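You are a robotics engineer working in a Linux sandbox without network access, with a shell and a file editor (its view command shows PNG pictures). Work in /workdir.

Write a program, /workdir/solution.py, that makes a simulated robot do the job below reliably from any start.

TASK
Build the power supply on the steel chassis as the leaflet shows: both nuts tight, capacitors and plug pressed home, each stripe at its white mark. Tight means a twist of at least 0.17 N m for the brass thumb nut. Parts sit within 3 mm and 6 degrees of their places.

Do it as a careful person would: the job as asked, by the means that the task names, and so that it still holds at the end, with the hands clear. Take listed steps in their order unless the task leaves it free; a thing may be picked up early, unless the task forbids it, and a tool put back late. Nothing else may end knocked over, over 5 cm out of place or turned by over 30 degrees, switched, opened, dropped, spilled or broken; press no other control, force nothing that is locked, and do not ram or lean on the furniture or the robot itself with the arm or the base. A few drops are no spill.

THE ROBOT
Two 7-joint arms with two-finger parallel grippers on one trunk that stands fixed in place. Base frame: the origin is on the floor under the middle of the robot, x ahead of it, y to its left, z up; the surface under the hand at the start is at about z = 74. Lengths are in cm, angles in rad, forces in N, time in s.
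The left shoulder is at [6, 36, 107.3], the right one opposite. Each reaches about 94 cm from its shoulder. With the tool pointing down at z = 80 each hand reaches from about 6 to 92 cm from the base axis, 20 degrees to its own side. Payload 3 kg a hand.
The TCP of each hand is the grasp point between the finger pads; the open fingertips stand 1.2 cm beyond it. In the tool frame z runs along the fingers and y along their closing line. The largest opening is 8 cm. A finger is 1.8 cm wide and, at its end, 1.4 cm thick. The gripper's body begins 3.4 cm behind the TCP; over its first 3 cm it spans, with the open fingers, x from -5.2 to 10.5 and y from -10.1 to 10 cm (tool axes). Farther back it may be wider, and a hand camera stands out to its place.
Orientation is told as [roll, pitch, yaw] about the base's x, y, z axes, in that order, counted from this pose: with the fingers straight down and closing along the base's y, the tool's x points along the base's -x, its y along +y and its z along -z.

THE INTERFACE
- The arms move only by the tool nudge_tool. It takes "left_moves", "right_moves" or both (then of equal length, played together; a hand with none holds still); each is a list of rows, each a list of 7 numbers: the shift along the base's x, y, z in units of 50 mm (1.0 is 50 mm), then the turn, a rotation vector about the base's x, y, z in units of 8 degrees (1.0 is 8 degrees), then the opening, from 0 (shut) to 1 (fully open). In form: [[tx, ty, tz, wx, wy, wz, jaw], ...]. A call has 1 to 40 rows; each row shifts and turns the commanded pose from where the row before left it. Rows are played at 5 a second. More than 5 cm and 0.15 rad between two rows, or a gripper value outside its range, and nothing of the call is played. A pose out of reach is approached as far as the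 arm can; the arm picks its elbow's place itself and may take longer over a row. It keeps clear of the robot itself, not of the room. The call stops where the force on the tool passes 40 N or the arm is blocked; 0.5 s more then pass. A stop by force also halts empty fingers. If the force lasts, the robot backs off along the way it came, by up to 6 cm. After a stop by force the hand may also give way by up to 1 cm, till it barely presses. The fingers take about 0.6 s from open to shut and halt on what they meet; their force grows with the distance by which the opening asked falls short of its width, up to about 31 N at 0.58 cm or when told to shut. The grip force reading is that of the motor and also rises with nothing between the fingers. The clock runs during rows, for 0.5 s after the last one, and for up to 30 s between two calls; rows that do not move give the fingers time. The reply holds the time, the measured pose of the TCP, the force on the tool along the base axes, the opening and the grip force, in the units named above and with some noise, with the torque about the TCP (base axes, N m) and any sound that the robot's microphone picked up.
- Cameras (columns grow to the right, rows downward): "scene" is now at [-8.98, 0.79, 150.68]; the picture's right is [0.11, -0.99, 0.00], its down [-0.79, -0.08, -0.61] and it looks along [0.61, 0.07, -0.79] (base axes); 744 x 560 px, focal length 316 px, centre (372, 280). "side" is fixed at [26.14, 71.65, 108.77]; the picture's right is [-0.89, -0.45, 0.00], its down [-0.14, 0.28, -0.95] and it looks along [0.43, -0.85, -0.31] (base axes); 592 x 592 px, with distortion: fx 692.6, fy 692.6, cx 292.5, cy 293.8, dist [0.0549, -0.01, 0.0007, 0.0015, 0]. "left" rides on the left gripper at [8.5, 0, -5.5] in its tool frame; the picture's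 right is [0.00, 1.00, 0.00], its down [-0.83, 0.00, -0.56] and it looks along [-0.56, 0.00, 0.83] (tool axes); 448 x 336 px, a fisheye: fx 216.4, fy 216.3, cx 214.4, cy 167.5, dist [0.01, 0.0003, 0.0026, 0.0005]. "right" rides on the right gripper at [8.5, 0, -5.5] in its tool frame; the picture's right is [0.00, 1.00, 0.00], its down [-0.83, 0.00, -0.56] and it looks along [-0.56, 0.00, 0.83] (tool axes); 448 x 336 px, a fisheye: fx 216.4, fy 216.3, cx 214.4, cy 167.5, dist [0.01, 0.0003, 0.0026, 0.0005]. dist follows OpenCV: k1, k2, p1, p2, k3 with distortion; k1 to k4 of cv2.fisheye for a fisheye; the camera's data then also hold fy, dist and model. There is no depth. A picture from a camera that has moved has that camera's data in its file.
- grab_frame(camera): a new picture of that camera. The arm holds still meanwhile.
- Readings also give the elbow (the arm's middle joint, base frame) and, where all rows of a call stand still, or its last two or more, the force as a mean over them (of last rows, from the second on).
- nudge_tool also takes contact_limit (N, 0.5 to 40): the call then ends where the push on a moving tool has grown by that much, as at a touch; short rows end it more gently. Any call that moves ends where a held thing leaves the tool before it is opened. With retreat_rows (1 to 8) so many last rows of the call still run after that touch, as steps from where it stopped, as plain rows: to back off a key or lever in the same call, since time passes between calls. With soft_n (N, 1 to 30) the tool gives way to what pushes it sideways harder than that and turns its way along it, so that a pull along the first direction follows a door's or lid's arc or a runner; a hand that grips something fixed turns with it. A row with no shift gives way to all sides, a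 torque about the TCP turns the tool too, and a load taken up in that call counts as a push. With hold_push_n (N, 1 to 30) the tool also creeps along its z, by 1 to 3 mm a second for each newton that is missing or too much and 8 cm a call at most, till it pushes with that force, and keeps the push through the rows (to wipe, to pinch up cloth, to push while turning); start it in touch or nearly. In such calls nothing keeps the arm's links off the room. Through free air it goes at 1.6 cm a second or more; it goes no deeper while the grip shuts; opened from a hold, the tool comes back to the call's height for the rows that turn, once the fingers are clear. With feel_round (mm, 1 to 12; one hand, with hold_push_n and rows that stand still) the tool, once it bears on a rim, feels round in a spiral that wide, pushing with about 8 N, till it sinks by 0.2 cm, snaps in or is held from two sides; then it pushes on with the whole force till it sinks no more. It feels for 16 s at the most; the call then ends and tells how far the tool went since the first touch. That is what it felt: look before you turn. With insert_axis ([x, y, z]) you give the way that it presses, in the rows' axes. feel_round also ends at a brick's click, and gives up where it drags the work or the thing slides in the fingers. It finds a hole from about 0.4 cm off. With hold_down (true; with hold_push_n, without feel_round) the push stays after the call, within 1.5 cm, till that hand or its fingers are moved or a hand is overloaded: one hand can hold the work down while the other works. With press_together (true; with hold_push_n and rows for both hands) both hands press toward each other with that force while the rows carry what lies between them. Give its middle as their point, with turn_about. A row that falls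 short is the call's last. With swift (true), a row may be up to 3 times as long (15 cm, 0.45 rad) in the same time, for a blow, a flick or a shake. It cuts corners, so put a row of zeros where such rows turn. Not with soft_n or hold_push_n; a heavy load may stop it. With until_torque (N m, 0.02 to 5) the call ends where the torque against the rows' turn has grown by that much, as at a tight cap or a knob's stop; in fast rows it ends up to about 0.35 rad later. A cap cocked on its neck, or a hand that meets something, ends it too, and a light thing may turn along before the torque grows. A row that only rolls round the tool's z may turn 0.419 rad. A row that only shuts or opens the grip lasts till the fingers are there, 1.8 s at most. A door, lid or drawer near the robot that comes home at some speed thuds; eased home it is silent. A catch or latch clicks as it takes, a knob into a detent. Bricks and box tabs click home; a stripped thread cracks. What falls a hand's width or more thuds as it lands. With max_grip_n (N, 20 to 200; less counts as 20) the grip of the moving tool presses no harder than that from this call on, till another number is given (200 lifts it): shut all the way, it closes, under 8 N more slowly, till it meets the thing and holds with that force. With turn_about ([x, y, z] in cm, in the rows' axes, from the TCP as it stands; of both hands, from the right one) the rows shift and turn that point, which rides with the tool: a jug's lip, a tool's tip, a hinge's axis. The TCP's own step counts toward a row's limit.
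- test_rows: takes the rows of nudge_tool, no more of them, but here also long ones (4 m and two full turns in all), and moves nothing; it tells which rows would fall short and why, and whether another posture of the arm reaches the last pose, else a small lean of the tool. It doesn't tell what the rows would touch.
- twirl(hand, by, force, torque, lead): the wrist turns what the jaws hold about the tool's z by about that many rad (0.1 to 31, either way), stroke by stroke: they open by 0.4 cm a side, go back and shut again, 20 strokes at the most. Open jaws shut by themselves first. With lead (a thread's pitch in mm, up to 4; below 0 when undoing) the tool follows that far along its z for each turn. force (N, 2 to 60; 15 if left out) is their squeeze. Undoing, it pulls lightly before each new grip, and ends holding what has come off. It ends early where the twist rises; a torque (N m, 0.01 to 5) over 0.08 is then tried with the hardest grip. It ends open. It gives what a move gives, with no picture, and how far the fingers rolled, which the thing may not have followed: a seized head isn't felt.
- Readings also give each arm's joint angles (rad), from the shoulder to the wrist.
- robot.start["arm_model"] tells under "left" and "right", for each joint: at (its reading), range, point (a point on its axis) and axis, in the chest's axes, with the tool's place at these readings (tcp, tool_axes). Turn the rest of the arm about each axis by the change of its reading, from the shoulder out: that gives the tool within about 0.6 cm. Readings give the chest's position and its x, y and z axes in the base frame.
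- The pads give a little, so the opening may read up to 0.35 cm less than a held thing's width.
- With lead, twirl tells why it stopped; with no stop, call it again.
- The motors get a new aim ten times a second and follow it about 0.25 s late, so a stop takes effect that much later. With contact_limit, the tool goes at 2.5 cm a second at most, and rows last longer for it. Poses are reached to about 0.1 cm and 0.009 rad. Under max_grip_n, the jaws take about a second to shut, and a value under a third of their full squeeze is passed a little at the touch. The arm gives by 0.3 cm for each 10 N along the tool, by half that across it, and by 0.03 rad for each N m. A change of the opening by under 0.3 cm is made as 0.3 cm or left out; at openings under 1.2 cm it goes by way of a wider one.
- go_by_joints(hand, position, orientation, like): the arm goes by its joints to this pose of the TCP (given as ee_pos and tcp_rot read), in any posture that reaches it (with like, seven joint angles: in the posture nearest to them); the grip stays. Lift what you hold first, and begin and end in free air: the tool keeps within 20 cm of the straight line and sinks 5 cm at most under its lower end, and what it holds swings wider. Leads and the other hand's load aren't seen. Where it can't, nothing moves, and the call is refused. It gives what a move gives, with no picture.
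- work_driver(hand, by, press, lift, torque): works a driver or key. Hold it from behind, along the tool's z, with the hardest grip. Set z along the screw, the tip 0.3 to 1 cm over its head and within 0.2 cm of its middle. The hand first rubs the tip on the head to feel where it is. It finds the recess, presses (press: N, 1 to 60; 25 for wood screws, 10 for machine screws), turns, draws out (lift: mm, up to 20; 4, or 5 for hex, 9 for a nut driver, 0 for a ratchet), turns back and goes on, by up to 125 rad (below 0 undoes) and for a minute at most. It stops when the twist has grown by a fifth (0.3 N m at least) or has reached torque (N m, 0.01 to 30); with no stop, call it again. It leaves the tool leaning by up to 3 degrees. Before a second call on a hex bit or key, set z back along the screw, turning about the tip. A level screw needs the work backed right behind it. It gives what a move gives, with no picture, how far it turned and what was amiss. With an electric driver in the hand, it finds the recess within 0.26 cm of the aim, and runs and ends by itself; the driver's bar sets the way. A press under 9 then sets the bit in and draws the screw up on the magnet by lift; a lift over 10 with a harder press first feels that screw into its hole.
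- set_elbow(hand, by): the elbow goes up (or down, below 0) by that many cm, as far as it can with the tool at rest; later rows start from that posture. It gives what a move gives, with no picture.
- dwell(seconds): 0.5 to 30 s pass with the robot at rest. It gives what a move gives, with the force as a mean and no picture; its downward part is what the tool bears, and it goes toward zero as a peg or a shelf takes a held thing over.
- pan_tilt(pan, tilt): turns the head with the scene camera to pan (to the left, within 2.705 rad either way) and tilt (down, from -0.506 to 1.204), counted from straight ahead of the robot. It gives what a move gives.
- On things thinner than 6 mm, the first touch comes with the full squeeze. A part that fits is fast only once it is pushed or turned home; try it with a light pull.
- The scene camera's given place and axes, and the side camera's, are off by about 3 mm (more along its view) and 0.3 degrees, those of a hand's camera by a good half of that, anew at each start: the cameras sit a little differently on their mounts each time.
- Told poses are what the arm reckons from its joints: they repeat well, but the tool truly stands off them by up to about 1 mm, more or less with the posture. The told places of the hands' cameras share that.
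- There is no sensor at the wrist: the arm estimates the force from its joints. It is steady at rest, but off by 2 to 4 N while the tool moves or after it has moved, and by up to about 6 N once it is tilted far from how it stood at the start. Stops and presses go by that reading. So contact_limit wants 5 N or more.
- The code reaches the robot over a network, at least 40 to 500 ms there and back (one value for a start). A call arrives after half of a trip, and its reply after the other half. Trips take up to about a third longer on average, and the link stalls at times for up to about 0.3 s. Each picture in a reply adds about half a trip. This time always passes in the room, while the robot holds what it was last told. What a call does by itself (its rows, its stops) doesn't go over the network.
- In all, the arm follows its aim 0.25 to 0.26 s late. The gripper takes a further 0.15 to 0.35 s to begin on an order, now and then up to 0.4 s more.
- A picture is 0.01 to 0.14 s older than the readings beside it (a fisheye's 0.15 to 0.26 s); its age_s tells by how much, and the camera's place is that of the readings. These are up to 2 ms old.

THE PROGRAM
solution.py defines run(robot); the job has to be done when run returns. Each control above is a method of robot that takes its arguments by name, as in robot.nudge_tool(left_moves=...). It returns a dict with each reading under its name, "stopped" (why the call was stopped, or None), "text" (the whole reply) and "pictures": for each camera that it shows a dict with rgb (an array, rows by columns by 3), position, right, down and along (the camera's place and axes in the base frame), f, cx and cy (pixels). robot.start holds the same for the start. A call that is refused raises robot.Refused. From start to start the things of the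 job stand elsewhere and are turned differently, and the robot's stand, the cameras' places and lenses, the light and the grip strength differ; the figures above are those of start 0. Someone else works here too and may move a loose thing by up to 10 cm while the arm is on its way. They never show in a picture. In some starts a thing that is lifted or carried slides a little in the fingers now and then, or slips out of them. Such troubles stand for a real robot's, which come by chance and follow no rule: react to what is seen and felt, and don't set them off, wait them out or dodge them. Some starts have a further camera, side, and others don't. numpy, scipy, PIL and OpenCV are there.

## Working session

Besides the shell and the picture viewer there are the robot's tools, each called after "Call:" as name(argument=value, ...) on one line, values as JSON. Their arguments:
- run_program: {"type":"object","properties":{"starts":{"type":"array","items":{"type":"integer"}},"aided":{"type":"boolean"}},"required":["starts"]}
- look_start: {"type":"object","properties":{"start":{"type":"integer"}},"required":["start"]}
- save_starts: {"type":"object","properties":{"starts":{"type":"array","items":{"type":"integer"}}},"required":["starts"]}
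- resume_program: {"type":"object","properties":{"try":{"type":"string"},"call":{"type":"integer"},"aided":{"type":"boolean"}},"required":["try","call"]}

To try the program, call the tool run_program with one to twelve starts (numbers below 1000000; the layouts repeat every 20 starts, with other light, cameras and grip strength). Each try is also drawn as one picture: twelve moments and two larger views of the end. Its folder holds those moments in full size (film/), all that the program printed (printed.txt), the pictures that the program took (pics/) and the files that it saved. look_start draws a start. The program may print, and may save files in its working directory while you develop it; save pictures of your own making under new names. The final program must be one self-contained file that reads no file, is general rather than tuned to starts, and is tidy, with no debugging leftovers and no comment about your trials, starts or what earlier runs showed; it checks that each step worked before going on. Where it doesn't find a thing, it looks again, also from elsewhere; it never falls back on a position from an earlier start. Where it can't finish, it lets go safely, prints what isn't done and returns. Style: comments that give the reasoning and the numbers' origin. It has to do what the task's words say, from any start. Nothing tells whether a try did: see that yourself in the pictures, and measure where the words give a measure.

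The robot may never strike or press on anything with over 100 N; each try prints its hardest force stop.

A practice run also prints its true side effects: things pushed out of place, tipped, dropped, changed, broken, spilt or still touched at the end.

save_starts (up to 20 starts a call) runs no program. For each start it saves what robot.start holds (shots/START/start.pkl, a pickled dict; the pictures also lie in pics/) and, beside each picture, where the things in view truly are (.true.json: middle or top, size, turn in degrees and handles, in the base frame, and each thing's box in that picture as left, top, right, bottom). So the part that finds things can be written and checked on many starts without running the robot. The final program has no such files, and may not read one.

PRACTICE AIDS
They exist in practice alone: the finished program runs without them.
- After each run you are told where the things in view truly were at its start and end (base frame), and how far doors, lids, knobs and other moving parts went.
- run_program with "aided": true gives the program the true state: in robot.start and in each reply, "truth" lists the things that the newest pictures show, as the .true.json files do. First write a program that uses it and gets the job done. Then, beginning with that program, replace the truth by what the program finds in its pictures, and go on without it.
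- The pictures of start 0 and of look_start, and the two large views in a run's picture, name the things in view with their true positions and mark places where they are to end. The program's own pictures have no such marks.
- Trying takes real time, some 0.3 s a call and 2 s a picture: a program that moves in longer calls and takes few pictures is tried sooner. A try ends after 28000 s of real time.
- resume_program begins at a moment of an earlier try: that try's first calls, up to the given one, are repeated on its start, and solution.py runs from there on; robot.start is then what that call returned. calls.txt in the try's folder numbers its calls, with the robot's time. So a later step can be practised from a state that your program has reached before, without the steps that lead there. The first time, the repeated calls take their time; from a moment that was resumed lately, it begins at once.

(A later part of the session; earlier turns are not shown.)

```bash
cd /workdir && cat src/60_bench.py src/70_planning.py src/25_kinds.py
```

```text
# ---------------------------------------------------------------------------- the bench

class Thing:
    """One piece of the kit. Its pose is None while it is not known, its seat till it is fitted;
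    bound_for is where it was last being taken."""

    def __init__(self, kind):
        self.kind = kind
        self.pose = self.last_seen = self.bound_for = self.seat = None

    def peg(self):
        """A loose disc up in the air lies on a peg of the peg board: that peg and its share of board."""
        on_peg = self.kind in (RUBBER_DISC, STEEL_DISC) and abs(self.pose[2, 3] - PEG_TOP) < 0.55
        return [rod("board", 5, (-PEG_TOP, -1)), rod("peg", 1.2, (-1, 0))] if on_peg else []


CONVINCING, SURE = 0.55, 0.7    # true sightings mostly score over 0.8, look-alikes under 0.5


class Bench:
    """Where everything is."""

    def __init__(self):
        # In the order of the search: what is found no longer misleads the search for the rest.
        self.things = [Thing(kind) for kind in (
            CHASSIS, TRANSFORMER, CAPACITOR, CAPACITOR, PLUG, RUBBER_DISC, RUBBER_DISC,
            STEEL_DISC, BLOCK, SINK, NUT, NUT, RECTIFIER)]
        self.chassis, self.block = (self.of_kind(kind)[0] for kind in (CHASSIS, BLOCK))
        self.fixtures = np.zeros(MAP.shape[:2], np.float32)
        self.mat = np.ones(MAP.shape[:2], bool)

    def of_kind(self, kind):
        return [thing for thing in self.things if thing.kind is kind]

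    def known(self, but=None):
        return [thing for thing in self.things if thing.pose is not None and thing is not but]

    def lost(self):
        return [thing for thing in self.things if thing.pose is None]

    def loose(self):
        return [thing for thing in self.known() if thing.kind.grips and thing.seat is None]

    def note(self, thing, pose):
        thing.pose, thing.last_seen = pose, thing.pose if pose is None else pose
        if thing is self.chassis and pose is not None:
            for part in self.things:
                if part.seat is not None:
                    part.pose = pose @ part.seat

    def map_surroundings(self, views):
        """Find the mat, and the tall things by it: the leaflet and a neighbour's test rig."""
        self.mat = biggest_patch(cv2.blur(from_above(views, "mat", 0), (9, 9)) > 0.9)
        if not self.mat.any():
            raise Setback("the mat was not found")
        # The rig begins with a blue supply, 10 cm high on a base; no part of the kit shows 50 cm2
        # of blue. Meters stand on its outer side, and a leaflet of their own behind them.
        blue = from_above(views, "blue", 1.5) * (MAP[..., 0] < MAP[self.mat][:, 0].max())
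        supply = MAP[biggest_patch(cv2.blur(blue, (7, 7)) > 0.5)]
        if len(supply) * CELL ** 2 > 50:
            outward = np.array([1, np.sign(supply[:, 1].mean())])
            x, y = np.moveaxis(MAP * outward - (supply * outward).min(0) + 0.5, -1, 0)
            self.fixtures = np.clip((x - 8) * LEAFLET_SLOPE, 12, 27) * (x > 0) * (y > 0)
        near_mat = spread_out(self.mat, 10 / CELL) > 0
        foot = find_leaflet(views, near_mat & (MAP[..., 0] > MAP[self.mat][:, 0].min() + 15))
        if foot is None:
            raise Setback("the leaflet was not found")
        x, y = np.moveaxis((MAP - foot[:2, 3]) @ foot[:2, :2], -1, 0)
        sheet = np.clip(x * LEAFLET_SLOPE, 0, 27) * (abs(y) < LEAFLET_HALF_WIDTH + 0.7)
        self.fixtures = np.maximum(self.fixtures, sheet).astype(np.float32)
        return foot

    def search(self, views, things, fallen=False, least=SURE):
        """Look for lost things in these views; a fallen one may lie any way, on other things."""
        views = [copy(view) for view in views]
        # Things are laid out on the mat and moved by up to 10 cm; the table ends just in front of it.
        allowed = (spread_out(self.mat, 12 / CELL) > 0) & (self.fixtures < 3)
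        allowed &= MAP[..., 0] > MAP[self.mat][:, 0].min() - 5
        heights = self.heights()

        def take_out(thing):
            for view in views:
                view.hide(thing.kind.solids + thing.peg(), thing.pose)

        for thing in self.known():
            if thing not in (self.chassis, self.block):
                take_out(thing)
        for thing in things:
            kind, choices = thing.kind, [(thing.kind.rests, allowed)]
            if fallen:
                lying = [np.eye(4), *(rest for rest in kind.rests if tilt(rest) > 1), *kind.tumbles]
                choices += [([raised(rest, z) for rest in lying], allowed & (spread_out(abs(heights - z) < 0.5, 4) > 0))
                            for z in (0, PLATE_TOP, BOARD_TOP)]
            places = [place for rests, where in choices for place in likely_places(kind, rests, views, where, 6)]
            places += [[pose] for pose in (thing.last_seen, thing.bound_for) if pose is not None]
            found = [identify(kind, guesses, views) for guesses in places]
            best = best_of(found)
            if best and best.score > least:
                self.note(thing, best.pose)
                stamp(self.fixtures, thing.peg(), at_height(thing.pose, PEG_TOP))
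                take_out(thing)
            trace("search", thing, found)

    def heights(self, but=None):
        heights = self.fixtures.copy()
        for thing in self.known(but):
            stamp(heights, thing.kind.solids, thing.pose)
        return heights

    def grounded(self, thing):
        """The thing's pose, at just the height of what it rests on if it is near that."""
        if thing in (self.chassis, self.block):
            return raised(thing.pose, -thing.pose[2, 3])
        points = apply(thing.pose, thing.kind.points)
        foot = thing.pose[2, 3] if tilt(thing.pose) < 0.1 else points[:, 2].min()    # pins go in holes
        gaps = self.heights(but=thing)[cells(points)] - foot
        gap = gaps[abs(gaps).argmin()]
        return raised(thing.pose, gap if abs(gap) < 0.6 else 0)

    def staged(self, view, thing, pose):
        """The view with the other things as its scenery, less the pixels where they hide this one."""
        own = view.faces_and_depth(thing.kind.solids, pose)[1]
        view, nearest = copy(view), np.full_like(own, 1e3)
        for number, other in enumerate(self.known(thing)):
            faces, depth = view.faces_and_depth(other.kind.solids, other.pose)
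            view.scenery = np.where(depth < nearest, -faces - 100 * number, view.scenery)
            view.alike = np.where(depth < nearest, thing.kind.colour in other.kind.colours, view.alike)
            nearest = np.minimum(nearest, depth)
        view.covered = spread_out((nearest < own - 0.4) & (own < 1e3), 2) > 0
        return view.within(~view.covered)

    def accept(self, thing, pose, convincing):
        self.note(thing, pose if convincing else None)
        if not convincing:
            raise Setback(f"the {thing.kind.name} is not where it was")
        return pose

    def measure_base(self, base, view, **options):
        """Bring the pose of the chassis or the block up to date; what stands on it has moved along."""
        for _ in range(3):
            guess = at_height(base.pose, 0)
            found = fit_print(base.kind, guess, self.staged(view, base, guess), **options)
            self.note(base, shift(*found.pose[:2, 3], 0) @ turn(z=heading(found.pose)))
            trace("base", base, found.pose, found.share, difference(found.pose, guess))
            if apart(found.pose, guess) < 0.3:
                break
        self.accept(base, base.pose, found.share > 0.4)
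        return found

    def measure(self, part, views, guesses, rise=0.0, any_heading=False):
        """Bring the pose of a part up to date. If it is not there, it counts as lost."""
        kind, views = part.kind, [self.staged(view, part, guesses[0]) for view in views]
        found = best_of(sighting(kind, guess, views, rise) for guess in guesses)
        if any_heading or found.score < 0.8:
            turned = identify(kind, guesses, views, rise)
            found = best_of([found, turned and sighting(kind, turned.pose, views, rise)])
        pose = nearest_alike(kind, found.pose, guesses[0])
        gone = shown_share(views[-1], kind, pose) > 0.4 and overlap(kind, pose, views[-1:])[0] < 0.2
        trace("part", part, pose, found.overlap, overlap(kind, pose, views[-1:])[0], found.score, difference(pose, guesses[0]))
        return self.accept(part, pose, found.score > CONVINCING and not gone)


# ---------------------------------------------------------------------------- planning

@lru_cache(maxsize=None)
def hand_points(shut, opened):
    """Points on the fingers from one opening to the other, and on the rest of the hand."""
    return cloud(finger_solids(shut) + finger_solids(opened), 0.65), cloud(body_solids(), 1.3)


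class Room:
    """How high the bench is everywhere, with a margin. A hand that is clear of that is also
    clear all the way up, and all the way down to there."""

    def __init__(self, bench, but=None, margin=0.0):
        self.heights = bench.heights(but)
        # From 7 cm beside the mat on lie the neighbours' leads and cardboard, up to 1.3 cm high.
        litter = 1.3 * ~spread_out(bench.mat, 5 / CELL).any(0)
        self.for_body = spread_out(np.maximum(self.heights, litter), 3 + margin / CELL) + 0.25 + margin
        self.for_fingers = spread_out(self.heights, 1 + margin / CELL) + 0.12 + margin

    @staticmethod
    def depth(heights, points, poses):
        points = points @ poses[:, :3, :3].transpose(0, 2, 1) + poses[:, None, :3, 3]
        return (heights[cells(points)] - points[..., 2]).max(1)

    def lack(self, poses, shut, opened, load=None):
        """By how much the hand, with the points of its load, is too low at each of the poses."""
        poses = np.reshape(poses, (-1, 4, 4))
        fingers, body = hand_points(round(shut, 1), round(opened, 1))
        fingers = fingers if load is None else np.vstack([fingers, load])
        return np.maximum(self.depth(self.for_fingers, fingers, poses),
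                          self.depth(self.for_body, body, poses))

    def free_spots(self, mat, count):
        """The places on the mat that are farthest from everything, within easy reach."""
        free = cv2.distanceTransform((self.heights <= 0).astype(np.uint8), cv2.DIST_L2, 5) * CELL
        inland = cv2.distanceTransform(mat.astype(np.uint8), cv2.DIST_L2, 5) * CELL
        worth = np.minimum(free, 12) - 0.08 * norm(MAP - [48, -8], axis=-1) - 99 * (inland < 4)
        worth[free < 4] = -99     # the heat sink reaches 3.6 cm from its middle
        for _ in range(count):
            cell = np.unravel_index(worth.argmax(), worth.shape)
            if worth[cell] > -50:
                yield shift(*MAP[cell], 0)
            worth[norm(MAP - MAP[cell], axis=-1) < 9] = -99


def holds(kind, grips, pose, leans):
    """The ways to grip a part as it rests, with a level closing line: grip and tool pose."""
    for grip in grips:
        if grip.line and abs(pose[2, :3] @ grip.line) > 0.3:
            continue
        line, point = grip.heading(pose), apply(pose, grip.point)
        if grip.line == Z:      # on the part's ends, the fingertips have to stay above its pins
            point[2] = apply(pose, kind.pins)[:, 2].max() + 1.3
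        yaws = (heading(pose) + np.arange(24) * FULL_TURN / 24 if line is None
                else line + grip.askew + np.array([-0.5, 0.5]) * np.pi)
        for yaw, lean in product(yaws, leans):
            yield grip, placed(attitude(yaw, lean * DEG), point)


def allowed_drop(kind):
    """The fingertips reach below a disc, so it slides down the last bit of its stud by itself."""
    return 0.7 if kind in (RUBBER_DISC, STEEL_DISC) else 0


def lean_and_roll(pose):
    return np.arctan2(pose[2, 0], -pose[2, 2]), np.arcsin(np.clip(pose[2, 1], -1, 1))


def strain(hand, room, poses):
    """How awkward the arm stands at the poses, which it passes in turn; inf where it cannot."""
    chain, cost = hand.chain, 0.0
    joints, last = chain.rest, chain.tool
    for pose in poses:
        joints, last = chain.follow(joints, chain.line(last, pose, 8, 0.3)), pose
        if joints is None:
            return np.inf
        to_stop = np.minimum(joints - chain.limits[:, 0], chain.limits[:, 1] - joints)
        to_stop[3] = min(to_stop[3], joints[3] - 0.6)      # a straight elbow cannot feel or steer
        to_stop[4:] -= 0.15                                # the wrist's angles are less well foreseen
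        wrist = chain.forward(joints)[1][5]
        shell = wrist + 7.5 * np.array([[0, 0, -1], [1, 0, 0], [0.7, 0, -0.7], [0, -0.7, -0.7]])
        if to_stop.min() < 0.07 or (room.for_body[cells(shell)] > shell[:, 2]).any():
            return np.inf
        cost += (0.2 / (to_stop + 0.03)).sum() + (norm((wrist - chain.points[0])[:2]) / 65) ** 4
    return cost


# pick and place are poses of the tool; goal is that of the part.
Move = namedtuple("Move", "cost hand grip gap pick place goal")

UPRIGHT, LEANS = (0,), range(-35, 56, 5)     # farther, camera or socket would touch the table
RELEASE_GAP = 0.35


def carries(room, kind, grips, pose, goals, leans):
    """Every grip by which a part can go from its pose to one of the goals."""
    moves, drop = [], allowed_drop(kind)
    for grip, pick in holds(kind, grips, pose, leans):
        lean, roll = lean_and_roll((goals @ inv(grip.squeezed(pick, pose))).transpose(1, 2, 0))
        some = (abs(roll) < 0.3) & (-39 * DEG < lean) & (lean < 56 * DEG)
        if not some.any():
            continue
        # The fingers come down with a good gap to the part if that costs no height.
        lift, gap = min((max(room.lack(pick, grip.width, grip.span() + 2 * gap)[0], 0) - 0.1 * gap, gap)
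                        for gap in (0.8, 0.35))
        pick = raised(pick, lift + 0.1 * gap)
        held = grip.squeezed(pick, pose)
        enough = min(0.42, 0.5 * norm(np.subtract(grip.high, grip.low)))
        if grip.bite(held) < enough:
            continue
        places = goals[some] @ inv(held)
        lacks = np.maximum(room.lack(places, grip.width, grip.width + 2 * RELEASE_GAP) - drop, 0)
        for goal, place, lack, end_lean in zip(goals[some], places, lacks, lean[some]):
            higher = inv(place) @ raised(place, lack)
            bite = grip.bite(inv(higher) @ held)
            if bite >= enough:
                cost = 3 * (0.9 - bite) + lift + lack - gap + grip.makeshift + 2 * abs(grip.askew)
                cost += abs(lean_and_roll(pick)[0]) + abs(end_lean)
                moves.append(Move(cost, None, grip, gap, pick @ higher, place @ higher, goal))
    return moves


def best_move(hands, room, moves, seat):
    """The move and hand that do best when the arm's posture is counted in, or None."""
    def rough_cost(hand, move):
        """The wrist's turn and the reach, which are quick to tell. A nut is run down in strokes
        of half a turn, for which the wrist best starts wound back by half of that."""
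        ends, wound = (move.pick, move.place), 1.5 * (seat.way == "screw")
        twist = [hand.chain.coordinates(end)[3] - hand.chain.middle_yaw(end) - wound for end in ends]
        reach = [norm(end[:2, 3] - hand.chain.points[0, :2]) for end in ends]
        return move.cost + 0.08 * np.square(twist).sum() + (max(reach) / 75) ** 4 + 0.5 * hand.parked

    best, ranked = None, sorted(product(hands, moves), key=lambda pair: rough_cost(*pair))
    for number, (hand, move) in enumerate(ranked[:60]):
        cost = rough_cost(hand, move) + strain(hand, room, [move.pick, move.place])
        if cost < (best.cost if best else np.inf):
            best = move._replace(cost=cost, hand=hand)
        if best and number > 6:
            break
    return best


# Where a part is to go: its pose on a base (None for the table), how far above that it first
# meets a stud or the holes, and how it gets from there into place.
Seat = namedtuple("Seat", "base pose entry way")


def ways_round(pose, period):
    return np.array([pose @ turn(z=yaw) for yaw in np.arange(0, FULL_TURN - 0.01, period or np.pi / 12)])


class Planner:
    """Chooses the next move that brings a part nearer to its seat on the chassis."""

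    def __init__(self, bench, hands, part, seat):
        self.bench, self.hands, self.kind, self.seat = bench, hands, part.kind, seat
        self.room = Room(bench, but=part)

    def best(self, pose, seats, leans, makeshift=False):
        """The best move to any of the seats, each given with its poses; and that seat."""
        found, grips = [], [grip for grip in self.kind.grips if makeshift or not grip.makeshift]
        for seat, goals in seats:
            moves = carries(self.room, self.kind, grips, pose, goals, leans)
            found.append((best_move(self.hands, self.room, moves, seat), seat))
        return min((pair for pair in found if pair[0]), key=lambda pair: pair[0].cost, default=None)

    def on_table(self, rests, spots):
        return [(Seat(None, None, 0, "lay"), ways_round(spot, 0) @ rest)
                for spot in self.room.free_spots(self.bench.mat, spots) for rest in rests]

    def stands(self):
        """Where the part can stand upright; one with pins only in the block's holes."""
        if self.kind not in (CAPACITOR, PLUG):
            return self.on_table([np.eye(4)], 3)
        block = self.bench.block
        rests, period = ((PLUG_REST,), FULL_TURN) if self.kind is PLUG else (CAPACITOR_RESTS, 0)
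        rests = [shift(0, y, BLOCK_TOP) for y in rests]
        return [(Seat(block, rest, 0.7, "stand"), ways_round(block.pose @ rest, period)) for rest in rests
                if self.room.heights[cells((block.pose @ rest)[:3, 3])] < BLOCK_TOP + 1]

    def forward(self, pose):
        """A move to the seat; for a part that is not upright, one that rights it by a quarter turn."""
        if tilt(pose) < 0.3:
            goals = ways_round(self.seat.base.pose @ self.seat.pose, self.kind.period)
            return self.best(pose, [(self.seat, goals)], UPRIGHT)
        if tilt(pose) < 1.8:
            return self.best(pose, self.stands(), LEANS)
        sides = [rest for rest in self.kind.rests + self.kind.tumbles if 1.3 < tilt(rest) < 1.8]
        return self.best(pose, self.on_table(sides, 2), LEANS)

    def sideways(self, pose):
        """A move to a free spot, and a heading there, from which the part can go forward."""
        seats = self.on_table([resting(self.kind.solids, pose)], 6) if tilt(pose) > 0.3 else self.stands()
        for seat, goals in seats:
            onward = [(self.forward(goal), goal) for goal in goals[::2]]
            onward = sorted((plan[0].cost, number, goal) for number, (plan, goal) in enumerate(onward) if plan)
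            for count in (3, len(onward)) if onward else ():
                goals = np.array([goal for *_, goal in onward[:count]])
                plan = self.best(pose, [(seat, goals)], LEANS[1::2], makeshift=True)
                if plan:
                    return plan
        return None

    def next_move(self, pose):
        return self.forward(pose) or self.sideways(pose)


def steps(chassis):
    """The leaflet's steps 2 to 9: what goes where on the chassis."""
    def on_stud(stud, z, way="thread"):
        return Seat(chassis, shift(*stud[:2], z), stud[2] - z, way)

    def on_board(y):
        return Seat(chassis, shift(0, y, BOARD_TOP), 0.7, "press")

    return [(RUBBER_DISC, on_stud(LONG_STUD, PLATE_TOP)), (TRANSFORMER, on_stud(LONG_STUD, 1.9)),
            (RUBBER_DISC, on_stud(LONG_STUD, 4.9)), (STEEL_DISC, on_stud(LONG_STUD, 5.2)),
            (SINK, on_stud(SHORT_STUD, PLATE_TOP)), (RECTIFIER, on_stud(SHORT_STUD, 1.8)),
            # The low nut goes first: the palm that turns it sweeps over the long stud.
            (NUT, on_stud(SHORT_STUD, 2.7, "screw")), (NUT, on_stud(LONG_STUD, 5.5, "screw")),
            *((CAPACITOR, on_board(y)) for y in CAPACITOR_SEATS), (PLUG, on_board(PLUG_SEAT))]


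# ---------------------------------------------------------------------------- kinds of parts

def resting(solids, pose):
    """The pose with this attitude in which the solids rest on the origin."""
    points = apply(pose, np.vstack([corners(solid) for solid in solids]))
    low, high = points.min(0), points.max(0)
    return shift(*-(low + high)[:2] / 2, -low[2]) @ pose


def on_side(solids, *turns):
    """How the solids rest after each of these turns, in degrees about x and their own z."""
    return [resting(solids, turn(x=x * DEG) @ turn(z=z * DEG)) for x, z in turns]


X, Y, Z = (1, 0, 0), (0, 1, 0), (0, 0, 1)


class Grip(namedtuple("Grip", "line width low high point makeshift askew", defaults=[False, 0.0])):
    """Where a part can be held: the pads close along line (None: any way across a round part) on
    faces that reach from low to high, best with the TCP at point. A makeshift grip is only good
    for getting the part out of a corner; jaws that come askew turn the part as they close."""

    def heading(self, pose):
        """The heading of the line, or None for an upright round part."""
        if self.line:
            x, y, _ = pose[:3, :3] @ self.line
            return np.arctan2(y, x)
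        return None if abs(pose[2, 2]) > 0.95 else heading(pose, 2) + np.pi / 2

    def span(self):
        """The opening at which the pads, 1.8 cm wide, first touch."""
        return (self.width + 1.8 * abs(np.sin(self.askew))) / np.cos(self.askew)

    def bite(self, held):
        """How far the faces reach in under the pads; held is the part's pose in the tool's axes."""
        faces = list(product(*map(np.unique, np.linspace(self.low, self.high, 7).T)))
        x, _, z = apply(held, faces).T
        return np.minimum(0.9 - abs(x), np.minimum(1.2 - z, z + 0.8)).max()

    def squeezed(self, tool, pose):
        """The part in the tool's axes once the jaws have shut: in their middle, and square to them."""
        middle, line = shift(*apply(pose, np.mean([self.low, self.high], 0))), self.heading(pose)
        askew = 0 if line is None else wrap(heading(tool, 1) - line, np.pi)
        pivot = inv(tool) @ middle
        return shift(0, -pivot[1, 3], 0) @ pivot @ turn(z=askew) @ inv(middle) @ pose


def round_grip(width, low, high, height):
    return Grip(None, width, (0, 0, low), (0, 0, high), (0, 0, height))


def also_askew(*grips):
    return [*grips, *(grip._replace(makeshift=True, askew=angle * DEG)
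                      for grip in grips for angle in (-30, -15, 15, 30))]


class Kind:
    """What is known of a part beforehand.

    The paints named in marks have the first of its colours, by which it is found; usual_match is how well its
    drawing tends to match a picture. It looks the same after a turn by period about its z (0:
    after any). rests are the ways it is laid out, tumbles those that only a fall leads to.
    """

    def __init__(self, name, solids, colours, marks, usual_match, period,
                 grips=(), rests=(np.eye(4),), tumbles=()):
        self.name, self.solids, self.usual_match = name, solids, usual_match
        self.colours, self.colour = colours, colours[0]
        self.period, self.grips, self.rests = period, grips, list(rests)
        self.tumbles = on_side(solids, *tumbles)
        paints = list(dict.fromkeys(solid.paint for solid in solids))
        self.marked_faces = [1 + 3 * paints.index(mark) + side for mark in marks for side in range(3)]
        self.marked = [solid for solid in solids if solid.paint in marks]
        self.middle = np.mean(bounds(self.marked), 0)
        self.points = np.vstack([corners(solid) for solid in solids])
        self.pins = self.points[self.points[:, 2] < -0.1]


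def nearest_alike(kind, pose, other):
    """Of the poses in which the kind looks the same, the one that is turned least from the other."""
    (a, b), (c, d) = (inv(other) @ pose)[:2, :2]
    angle = np.arctan2(c - b, a + d)
    return pose @ turn(z=(wrap(angle, kind.period) if kind.period else 0) - angle)


def disc_kind(name, radius, colour):
    return Kind(name, disc_solids(radius), [colour], ["disc"], 0.6, 0,
                [round_grip(2 * radius, 0, 0.29, 0.75)], [np.eye(4), shift(0, 0, PEG_TOP)])


CHASSIS = Kind("chassis", chassis_solids(), ["green", "grey"], ["green"], 0.45, FULL_TURN)
BLOCK = Kind("wooden block", block_solids(), ["wood", "brass"], ["wood"], 0.65, FULL_TURN)
RUBBER_DISC, STEEL_DISC = disc_kind("rubber disc", 2.6, "dark"), disc_kind("steel disc", 2.4, "grey")
TRANSFORMER = Kind("transformer", transformer_solids(), ["orange", "brass"], ["copper"], 0.32, 0,
                   [round_grip(5.8, 1.0, 1.6, 1.6)], tumbles=[(90, 0)])
SINK = Kind("heat sink", sink_solids(), ["dark"], ["base", "fin"], 0.65, np.pi,
            [Grip(X, 5.7, (0, -1, 0), (0, 1, 2), (0, 0, 1.5)),
             *(Grip(Y, 4.4, (x, 0, 0), (x, 0, 2), (x, 0, 1.4)) for x in (-2.0, 2.0))],
            tumbles=[(90, 0), (90, 90), (180, 0)])
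RECTIFIER = Kind("rectifier", rectifier_solids(), ["dark", "grey"], ["core"], 0.45, np.pi / 2,
                 also_askew(*(Grip(line, 2.84, (-0.7, -0.7, 0), (0.7, 0.7, 0.86), (0, 0, 1.3))
                              for line in (X, Y))),
                 tumbles=[(90, 0), (180, 0)])
NUT = Kind("thumb nut", nut_solids(), ["brass"], ["head", "shank"], 0.5, 0,
           [round_grip(2.5, 1.5, 2.4, 2.55)], tumbles=[(63, 0), (90, 0), (180, 0)])
CAPACITOR = Kind("capacitor", capacitor_solids(), ["blue"], ["sleeve"], 0.4, FULL_TURN,
                 also_askew(round_grip(3.0, 1.0, 3.6, 2.7),
                            Grip(Z, 4.2, (-1.3, -1.3, 2.1), (1.3, 1.3, 2.1), (0, 0, 2.1), True)),
                 [shift(0, 0, BLOCK_TOP), *on_side(capacitor_solids(), (90, 90), (90, -90))],
                 tumbles=[(90, 0), (90, 180), (180, 0)])
PLUG = Kind("plug", plug_solids(), ["orange"], ["body"], 0.45, FULL_TURN,
            also_askew(Grip(X, 2.37, (0, -0.65, 0), (0, 0.65, 1.75), (0, 0, 1.1)),
                       Grip(Y, 1.35, (-1.1, 0, 0), (1.1, 0, 1.75), (0, 0, 1.1)),
                       Grip(Z, 1.8, (-1.1, -0.65, 0.9), (1.1, 0.65, 0.9), (0, 0, 0.9), True)),
            [shift(0, 0, BLOCK_TOP), *on_side(plug_solids(), (90, 180))],
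            tumbles=[(90, 0), (90, 90), (90, -90), (180, 0)])
```

```bash
cd /workdir && cat dev/hooks.py dev/tr.py dev/rl.py dev/lp.py dev/lg.py dev/o.sh dev/sum.py dev/mk.sh dev/ed.py
```

```text
# ---- dev hooks
import pickle, time, builtins
_out = None
def print(*a):
    global _out
    _out = _out or open('out.txt', 'w')
    builtins.print(*a, file=_out, flush=True)
np.set_printoptions(precision=3, suppress=True, linewidth=220)
PLAIN = ('stops so far', 'stopped', 'time', 'left_', 'right_', 'chest', 'head pan', 'left joints allow', 'right joints allow')
class Spy:
    def __init__(s, robot):
        s._r = robot; s.start = robot.start; s.Refused = robot.Refused; s.n = 0; s.truth = {}; s.log = []; s.last = robot.start; s.pics = 0
        s.note(robot.start); s.log.append(('start', {}, robot.start))
    def note(s, r):
        for t in r.get('truth', []) or []:
            s.truth.setdefault(t['name'], [])
            s.truth[t['name']] = [u for u in s.truth[t['name']] if norm(np.subtract(u['centre'], t['centre'])) > 1] + [t]
        if 'truth' in r: s.fresh = r['truth']
    def __getattr__(s, name):
        f = getattr(s._r, name)
        def call(**k):
            r = f(**k); s.n += 1; s.note(r); s.log.append((name, k, r))
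            if 'left_ee_pos' in r: s.last = r
            if name == 'grab_frame': s.pics += 1
            extra = [l for l in r['text'].split('\n') if l.strip() and not l.startswith(PLAIN)]
            if (extra or r['stopped']) and name not in ('grab_frame', 'set_elbow'): print(f'   [{s.n} {name} t={r.get("time")}]', (r['stopped'] or '').split('): ')[-1].split('; the comm')[0].replace('the force on the tool changed by as much as was asked', 'touch')[:100], '|', ' / '.join(extra)[:420])
            return r
        return call
    def save(s): pickle.dump(s.log, open('log.pk', 'wb'))
def show(h, tag=''):
    print(f'{tag:14s} #{h.robot.n} t={h.reply["time"]} {h.side[0]} p', h.pose[:3, 3].round(2), 'F', h.force, 'M', h.reply[h.side + '_moment'], 'w', h.opening, 'g', h.reply[h.side + '_grasp_force'])
# ---- dev trace
KN = {'steel chassis': CHASSIS, 'capacitor block': BLOCK, 'rubber disc': RUBBER_DISC, 'steel disc': STEEL_DISC, 'ring transformer': TRANSFORMER, 'finned heat sink': SINK, 'square rectifier': RECTIFIER, 'brass thumb nut': NUT, 'blue capacitor': CAPACITOR, 'orange terminal plug': PLUG}
def fmt(a):
    if isinstance(a, Hand): return f'{a.side[0]} p{fmt(a.pose[:3, 3])} F{a.force} w{a.opening}'
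    if isinstance(a, np.ndarray) and a.ndim == 1: return '[' + ' '.join(f'{x:.2f}'.replace('0.', '.', 1 if abs(x) < 1 else 0) for x in a) + ']'
    if isinstance(a, (float, np.floating)): return f'{a:.2f}'
    return str(a)
def vs(kind, pose):
    c = apply(pose, np.mean(bounds(kind.solids), 0) if kind is not CHASSIS else [-8, 0, 3.1]) + [0, 0, 74]
    T = [t for t in getattr(SPY, 'fresh', []) if KN.get(t['name']) is kind]
    if not T: return fmt(c - [0, 0, 74])
    t = min(T, key=lambda t: norm(t['centre'] - c)); return fmt(c - [0, 0, 74]) + ' err' + fmt(c - t['centre']) + (f' y{t["yaw"]:.0f}' if kind.period else '') + (f' t{t["tilt"]}' if t['tilt'] > 1 else '')
def trace(tag, *a):
    if tag == 'search':
        f = sorted(filter(None, a[1]), key=lambda s: -s.score)
        a = [a[0].kind.name, *([vs(f[0].kind, f[0].pose), 'tilt', round(tilt(f[0].pose) / DEG), np.array([s.score for s in f[:4]])] if f else [])]
    elif tag == 'move':
        p, m, s = a; pl = m.place
        a = ['=====', p.kind.name, m.hand.side, s.way, 'grip', p.kind.grips.index(m.grip), 'gap', m.gap, 'bite', m.grip.bite(inv(pl) @ m.goal), 'cost', m.cost, m.hand.chain.coordinates(m.pick), m.hand.chain.coordinates(pl)]
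    elif tag == 'cal':
        CAL[a[0].side] = a[0].mount, a[0].table; pickle.dump(CAL, open('cal.pk', 'wb')); a = [a[0].side, *a[1:]]
    elif a and isinstance(a[0], Thing): a = [a[0].kind.name[:6], vs(a[0].kind, a[1]), *a[2:]]
    print(f'#{SPY.n}', tag, *map(fmt, a))
CAL = {}
def skip(n): return n in SKIP
_run = run
def run(robot):
    global SPY
    SPY = Spy(robot)
    try: _run(SPY)
    except BaseException:
        import traceback; print(traceback.format_exc()); raise
    finally: SPY.save(); print('END', SPY.n, SPY.pics, SPY.last['time'], time.process_time())
# offline: views from a run's log
exec(open('/workdir/dev/v1.py').read())
import re
class Run:
    def __init__(s,d):
        s.L=pickle.load(open(d+'/log.pk','rb')); s.d=d
        st=s.L[0][2]; s.mount={}; s.table={'left':74,'right':74}
        for side in ('left','right'):
            s.mount[side]=inv(s.tool(st,side,0))@told_camera(st['pictures'][side])
        if os.path.exists(d+'/cal.pk'):
            for side,(m,t) in pickle.load(open(d+'/cal.pk','rb')).items(): s.mount[side]=m; s.table[side]=t
    def tool(s,r,side,table): return raised(shift(*r[side+'_ee_pos']),-table)@turn(*r[side+'_tcp_rot'])@DOWN
    def reading(s,i):
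        while 'left_ee_pos' not in s.L[i][2]: i-=1
        return s.L[i][2]
    def side(s,i): return s.L[i][1]['camera']
    def view(s,i):
        side=s.side(i); r=s.reading(i-1)
        return View(s.L[i][2]['pictures'][side],side,s.tool(r,side,s.table[side]),s.mount[side],r[side+'_width'])
    def truth(s,i,name):
        while not any(t['name']==name for t in s.L[i][2].get('truth',[]) or []): i-=1
        return [tpose(t) for t in s.L[i][2]['truth'] if t['name']==name]
    def pics(s): return [i for i,l in enumerate(s.L) if l[0]=='grab_frame']
    def bench(s,i):
        b=Bench(); T=[]
        for l in s.L[:i+1]:
            new=l[2].get('truth') or []
            for name in {t['name'] for t in new}:
                n=[t for t in new if t['name']==name]; old=[t for t in T if t['name']==name]; cnt=2 if name in('rubber disc','brass thumb nut','blue capacitor') else 1
                old=sorted(old,key=lambda o:-min(norm(np.subtract(o['centre'],t['centre'])) for t in n))[:cnt-len(n)]
                T=[t for t in T if t['name']!=name]+n+old
        for name,K in KN.items():
            for th,t in zip(b.of_kind(K),[t for t in T if t['name']==name]): th.pose=tpose(t)
        return b
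# lp.py RUN call... : montage of the pictures of these calls
import sys,pickle,cv2,numpy as np,argparse
a=argparse.ArgumentParser(); a.add_argument('run'); a.add_argument('n',nargs='+'); a.add_argument('-c',type=int,default=3); a.add_argument('-s',type=float,default=1); a.add_argument('-b',default='')
a=a.parse_args()
L=pickle.load(open(a.run+'/log.pk','rb')); ims=[]; ns=[]
for n in a.n:
    if ':' in n: ns+=list(range(*map(int,n.split(':'))))
    else: ns.append(int(n))
for i in ns:
    if i>=len(L): break
    for k,p in (L[i][2].get('pictures') or {}).items():
        im=p['rgb'][::-1,::-1,::-1] if k in('left','right') else p['rgb'][...,::-1]
        if a.b:
            x0,y0,x1,y1=map(int,a.b.split(',')); im=im[y0:y1,x0:x1]
        im=cv2.resize(im,None,fx=a.s,fy=a.s,interpolation=cv2.INTER_CUBIC if a.s>=1 else cv2.INTER_AREA)
        cv2.putText(im,f'{i}{k[0]}',(3,14),0,0.45,(0,255,255),1); ims.append(im)
h=max(i.shape[0] for i in ims); w=max(i.shape[1] for i in ims); c=min(a.c,len(ims)); n=-(-len(ims)//c)
M=np.zeros((n*h,c*w,3),np.uint8)
for k,i in enumerate(ims): M[k//c*h:k//c*h+i.shape[0],k%c*w:k%c*w+i.shape[1]]=i
cv2.imwrite('/workdir/tmp/m.png',M)
import sys,pickle,numpy as np
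np.set_printoptions(precision=3,suppress=True,linewidth=220)
L=pickle.load(open(sys.argv[1]+'/log.pk','rb')); a,b=map(int,sys.argv[2:4])
prev=L[0][2]
for i,(n,k,r) in enumerate(L):
    if 'left_ee_pos' not in r: 
        if a<=i<=b: print(i,n)
        continue
    if a<=i<=b and i:
        s=k.get('hand') or ('left' if 'left_moves' in k else 'right'); rows=np.array(k.get(s+'_moves',[[0]*7]))
        d=np.subtract(r[s+'_ee_pos'],prev[s+'_ee_pos'])
        print(i,n[:5],s[0],len(rows),'t',r['time'],'cmd',(rows[:,:3].sum(0)*5).round(2),(rows[:,3:6].sum(0)*.1396).round(3),'got',d.round(2),np.subtract(r[s+'_tcp_rot'],prev[s+'_tcp_rot']),*(('q',np.round(r[s+'_joint angles'],2)) if 'q' in sys.argv else ('p',r[s+'_ee_pos'],'F',r[s+'_wrist_force'],'w',r[s+'_width'])),'STOP' if r['stopped'] else '',{x:y for x,y in k.items() if 'moves' not in x} or '')
    prev=r
#!/bin/bash
# o.sh RUN_startK from to : trace lines of calls from..to
awk -v a=${2:-0} -v b=${3:-99999} '{ if (match($0,/^#[0-9]+/)) n=substr($0,2,RLENGTH-1)+0; else if (match($0,/^   \[[0-9]+/)) n=substr($0,5,RLENGTH-4)+0; if (n>=a && n<=b) print }' /workdir/runs/$1/out.txt | sed 's/-\.00/0/g; s/\([[ ]\)\.00/\10/g; s/nudge_tool //; s/ | $//; s/tool went since the first touch/went/' | cut -c1-${W:-170}
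import sys,re,glob
for d in sys.argv[1:]:
  for f in sorted(glob.glob(f'runs/{d}*/out.txt')):
    o=[]
    for l in open(f):
        w=l.split()
        if not w: continue
        if w[0][0]=='#': n=w[0]
        if '=====' in l:
            m=re.search(r'===== (\w{3}).* (left|right) (\w+) grip (\d+)',l); o.append(m[1]+(':'+m[3] if m[3] in('lay','stand') else ''))
        elif l.startswith('Setback'): o.append(f'<{n} {l[9:].strip().replace("the ","")[:42]}>')
        elif any(k in l for k in('AGAIN','UNWIND')): o.append(f'<{n} {w[1]}>')
        elif 'SLID' in l and l.rstrip().endswith(']'): o.append(f'<{n} slid {re.search(r"err(\[.*?\])",l)[1] if "err" in l else ""}>')
        elif 'passed its limit' in l: o.append(f'<{w[0]} FORCE {re.search(r"at (\d+) N",l)[1]}>')
        elif 'leant' in l or 'blocked' in l: o.append(f'<{w[0]} LEANT>')
        elif re.search('heard: (?!snap)',l): o.append(f'<{w[0]} {l.split("heard: ")[1][:8].strip()}>')
        elif ' wring ' in l:
            t=[float(x) for x in re.search(r'\[(.*)\]',l)[1].split()]; o.append('w%.2f'%max(sum(t[i:i+3])/3 for i in range(len(t)-2)))
        elif ' felt ' in l and o[-1] not in('cap','plu'): o.append('(f)')
        elif l.startswith(('END','Not','The','Trace')): o.append(l.strip()[:22].replace('The power supply is bu','BUILT'))
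    print(f[5:-8],' '.join(o)[:900])
#!/bin/bash
# mk.sh "SKIP tuple" : development build
cd /workdir; (cat src/*.py dev/hooks.py dev/tr.py; echo "SKIP = ${1:-()}"; [ -n "$2" ] && cat $2) > solution.py; python3 -c "exec(open('solution.py').read())"
def sub(f,a,b):
    f='/workdir/'+f; s=open(f).read(); assert a in s,(f,a); open(f,'w').write(s.replace(a,b,1))
def cut(f,a,b,new):
    f='/workdir/'+f; s=open(f).read(); i=s.index(a); j=s.index(b,i) if b else len(s); open(f,'w').write(s[:i]+new+s[j:])
```

```bash
cd /workdir && W=170 dev/o.sh 019_start57 255 330; echo; W=170 dev/o.sh 019_start43 330 365
```

```text
#260 base chassi [47.31 -5.01 3.09] err[.01 -.01 -.01] y-90 0.91 [-.02 0 -.01 0 0 0]
#260 part heat s [47.37 -5.59 2.65] err[-.03 .01 .05] y90 0.87 0.88 1.20 [0 .03 .02 0 0 .01]
#260 seated? [-.02 .07 .02] 0.22 0.00
#260 seated? [-.02 .07 .02] 0.22 0.00
#260 move ===== rectifier right thread grip 0 gap 0.80 bite 0.69 cost 3.25 [29.24 17.92 1.37 2.78 0 0] [47.30 -5.61 3.17 1.57 0 0]
   [262 t=429.1]  | right hand out of reach, approached as far as the arm can: row 9 (row 9: joint 2, 4 at its end (1 is at the shoulder); short by 3.5 cm and 0.122 rad)
   [264 t=431.3]  | right hand out of reach, approached as far as the arm can: row 3 (row 3: joint 2, 4 at its end (1 is at the shoulder); short by 2.3 cm and 0.07 rad)
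   [266 t=433.4]  | right hand out of reach, approached as far as the arm can: row 3 (row 3: joint 2, 4 at its end (1 is at the shoulder); short by 2.3 cm and 0.07 rad)
   [268 t=435.1]  | right hand out of reach, approached as far as the arm can: row 1 (row 1: joint 2, 4 at its end (1 is at the shoulder); short by 2.2 cm and 0.0 rad)
#270 part rectif [29.30 17.58 .94] err[0 -.32 .04] y69 0.00 0.00 0.00 [.06 -.34 0 0 0 .02]
Setback: the rectifier is not where it was.
#284 search rectifier [29.23 17.92 .83] err[-.07 .02 -.07] y69 tilt 0 [.95 .95 .95 .31]
#284 move ===== rectifier right thread grip 0 gap 0.80 bite 0.69 cost 3.25 [29.23 17.92 1.37 2.78 0 0] [47.30 -5.61 3.17 1.57 0 0]
   [286 t=474.6]  | right hand out of reach, approached as far as the arm can: row 8 (row 8: joint 2, 4 at its end (1 is at the shoulder); short by 0.8 cm and 0.017 rad)
   [288 t=476.7]  | right hand out of reach, approached as far as the arm can: row 3 (row 3: joint 2, 4 at its end (1 is at the shoulder); short by 2.4 cm and 0.07 rad)
   [290 t=478.9]  | right hand out of reach, approached as far as the arm can: row 3 (row 3: joint 2, 4 at its end (1 is at the shoulder); short by 2.3 cm and 0.07 rad)
   [292 t=480.6]  | right hand out of reach, approached as far as the arm can: row 1 (row 1: joint 2, 4 at its end (1 is at the shoulder); short by 2.2 cm and 0.0 rad)
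#294 part rectif [29.28 17.65 .94] err[-.02 -.25 .04] y69 0.00 0.00 0.00 [.05 -.27 0 0 0 0]
Setback: the rectifier is not where it was.
#312 search rectifier [29.23 17.94 .87] err[-.07 .04 -.03] y69 tilt 0 [1.11 1.11 1.11 .69]
#312 move ===== rectifier right thread grip 0 gap 0.80 bite 0.69 cost 3.25 [29.23 17.94 1.37 2.77 0 0] [47.30 -5.61 3.17 1.57 0 0]
   [316 t=527.9]  | right hand out of reach, approached as far as the arm can: row 8 (row 8: joint 2, 4 at its end (1 is at the shoulder); short by 0.8 cm and 0.017 rad)
   [318 t=530.1]  | right hand out of reach, approached as far as the arm can: row 3 (row 3: joint 2, 4 at its end (1 is at the shoulder); short by 2.4 cm and 0.07 rad)
   [320 t=532.2]  | right hand out of reach, approached as far as the arm can: row 3 (row 3: joint 2, 4 at its end (1 is at the shoulder); short by 2.3 cm and 0.07 rad)
   [322 t=534.0]  | right hand out of reach, approached as far as the arm can: row 1 (row 1: joint 2, 4 at its end (1 is at the shoulder); short by 2.2 cm and 0.0 rad)
#324 part rectif [29.34 17.62 .94] err[.04 -.28 .04] y69 0.00 0.00 0.00 [.11 -.32 0 0 0 .02]
Setback: the rectifier is not where it was.

#336 base chassi [47.29 5.01 3.10] err[-.01 .01 0] y-90 0.93 [.04 .01 0 0 0 0]
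#336 part heat s [47.27 4.39 2.62] err[-.03 -.01 .02] y-90 0.89 0.89 1.26 [0 -.02 -.01 0 0 0]
#336 seated? [.02 -.02 -.01] 0.21 0.00
#336 seated? [.02 -.02 -.01] 0.21 0.00
#336 move ===== rectifier left thread grip 0 gap 0.80 bite 0.72 cost 2.68 [59.01 15.48 1.34 .27 0 0] [47.29 4.41 3.14 -1.57 0 0]
#343 part rectif [58.96 15.49 .94] err[-3.34 5.89 .04] y-82 0.00 0.00 -0.00 [-.06 .01 0 0 0 -.04]
Setback: the rectifier is not where it was.
#354 search rectifier [62.30 9.60 .83] err[0 0 -.07] y-82 tilt 0 [1.30 1.30 .18 .13]
#354 move ===== rectifier left thread grip 0 gap 0.80 bite 0.72 cost 2.92 [62.30 9.60 1.34 .14 0 0] [47.29 4.41 3.14 -1.57 0 0]
#357 part rectif [62.30 9.58 .93] err[0 -.02 .03] y-82 0.83 0.83 1.70 [.01 -.02 0 0 0 0]
#362 part rectif [62.30 9.59 .90] err[0 -.01 0] y-82 0.82 0.84 1.60 [-.01 .02 -.04 0 0 0]
```

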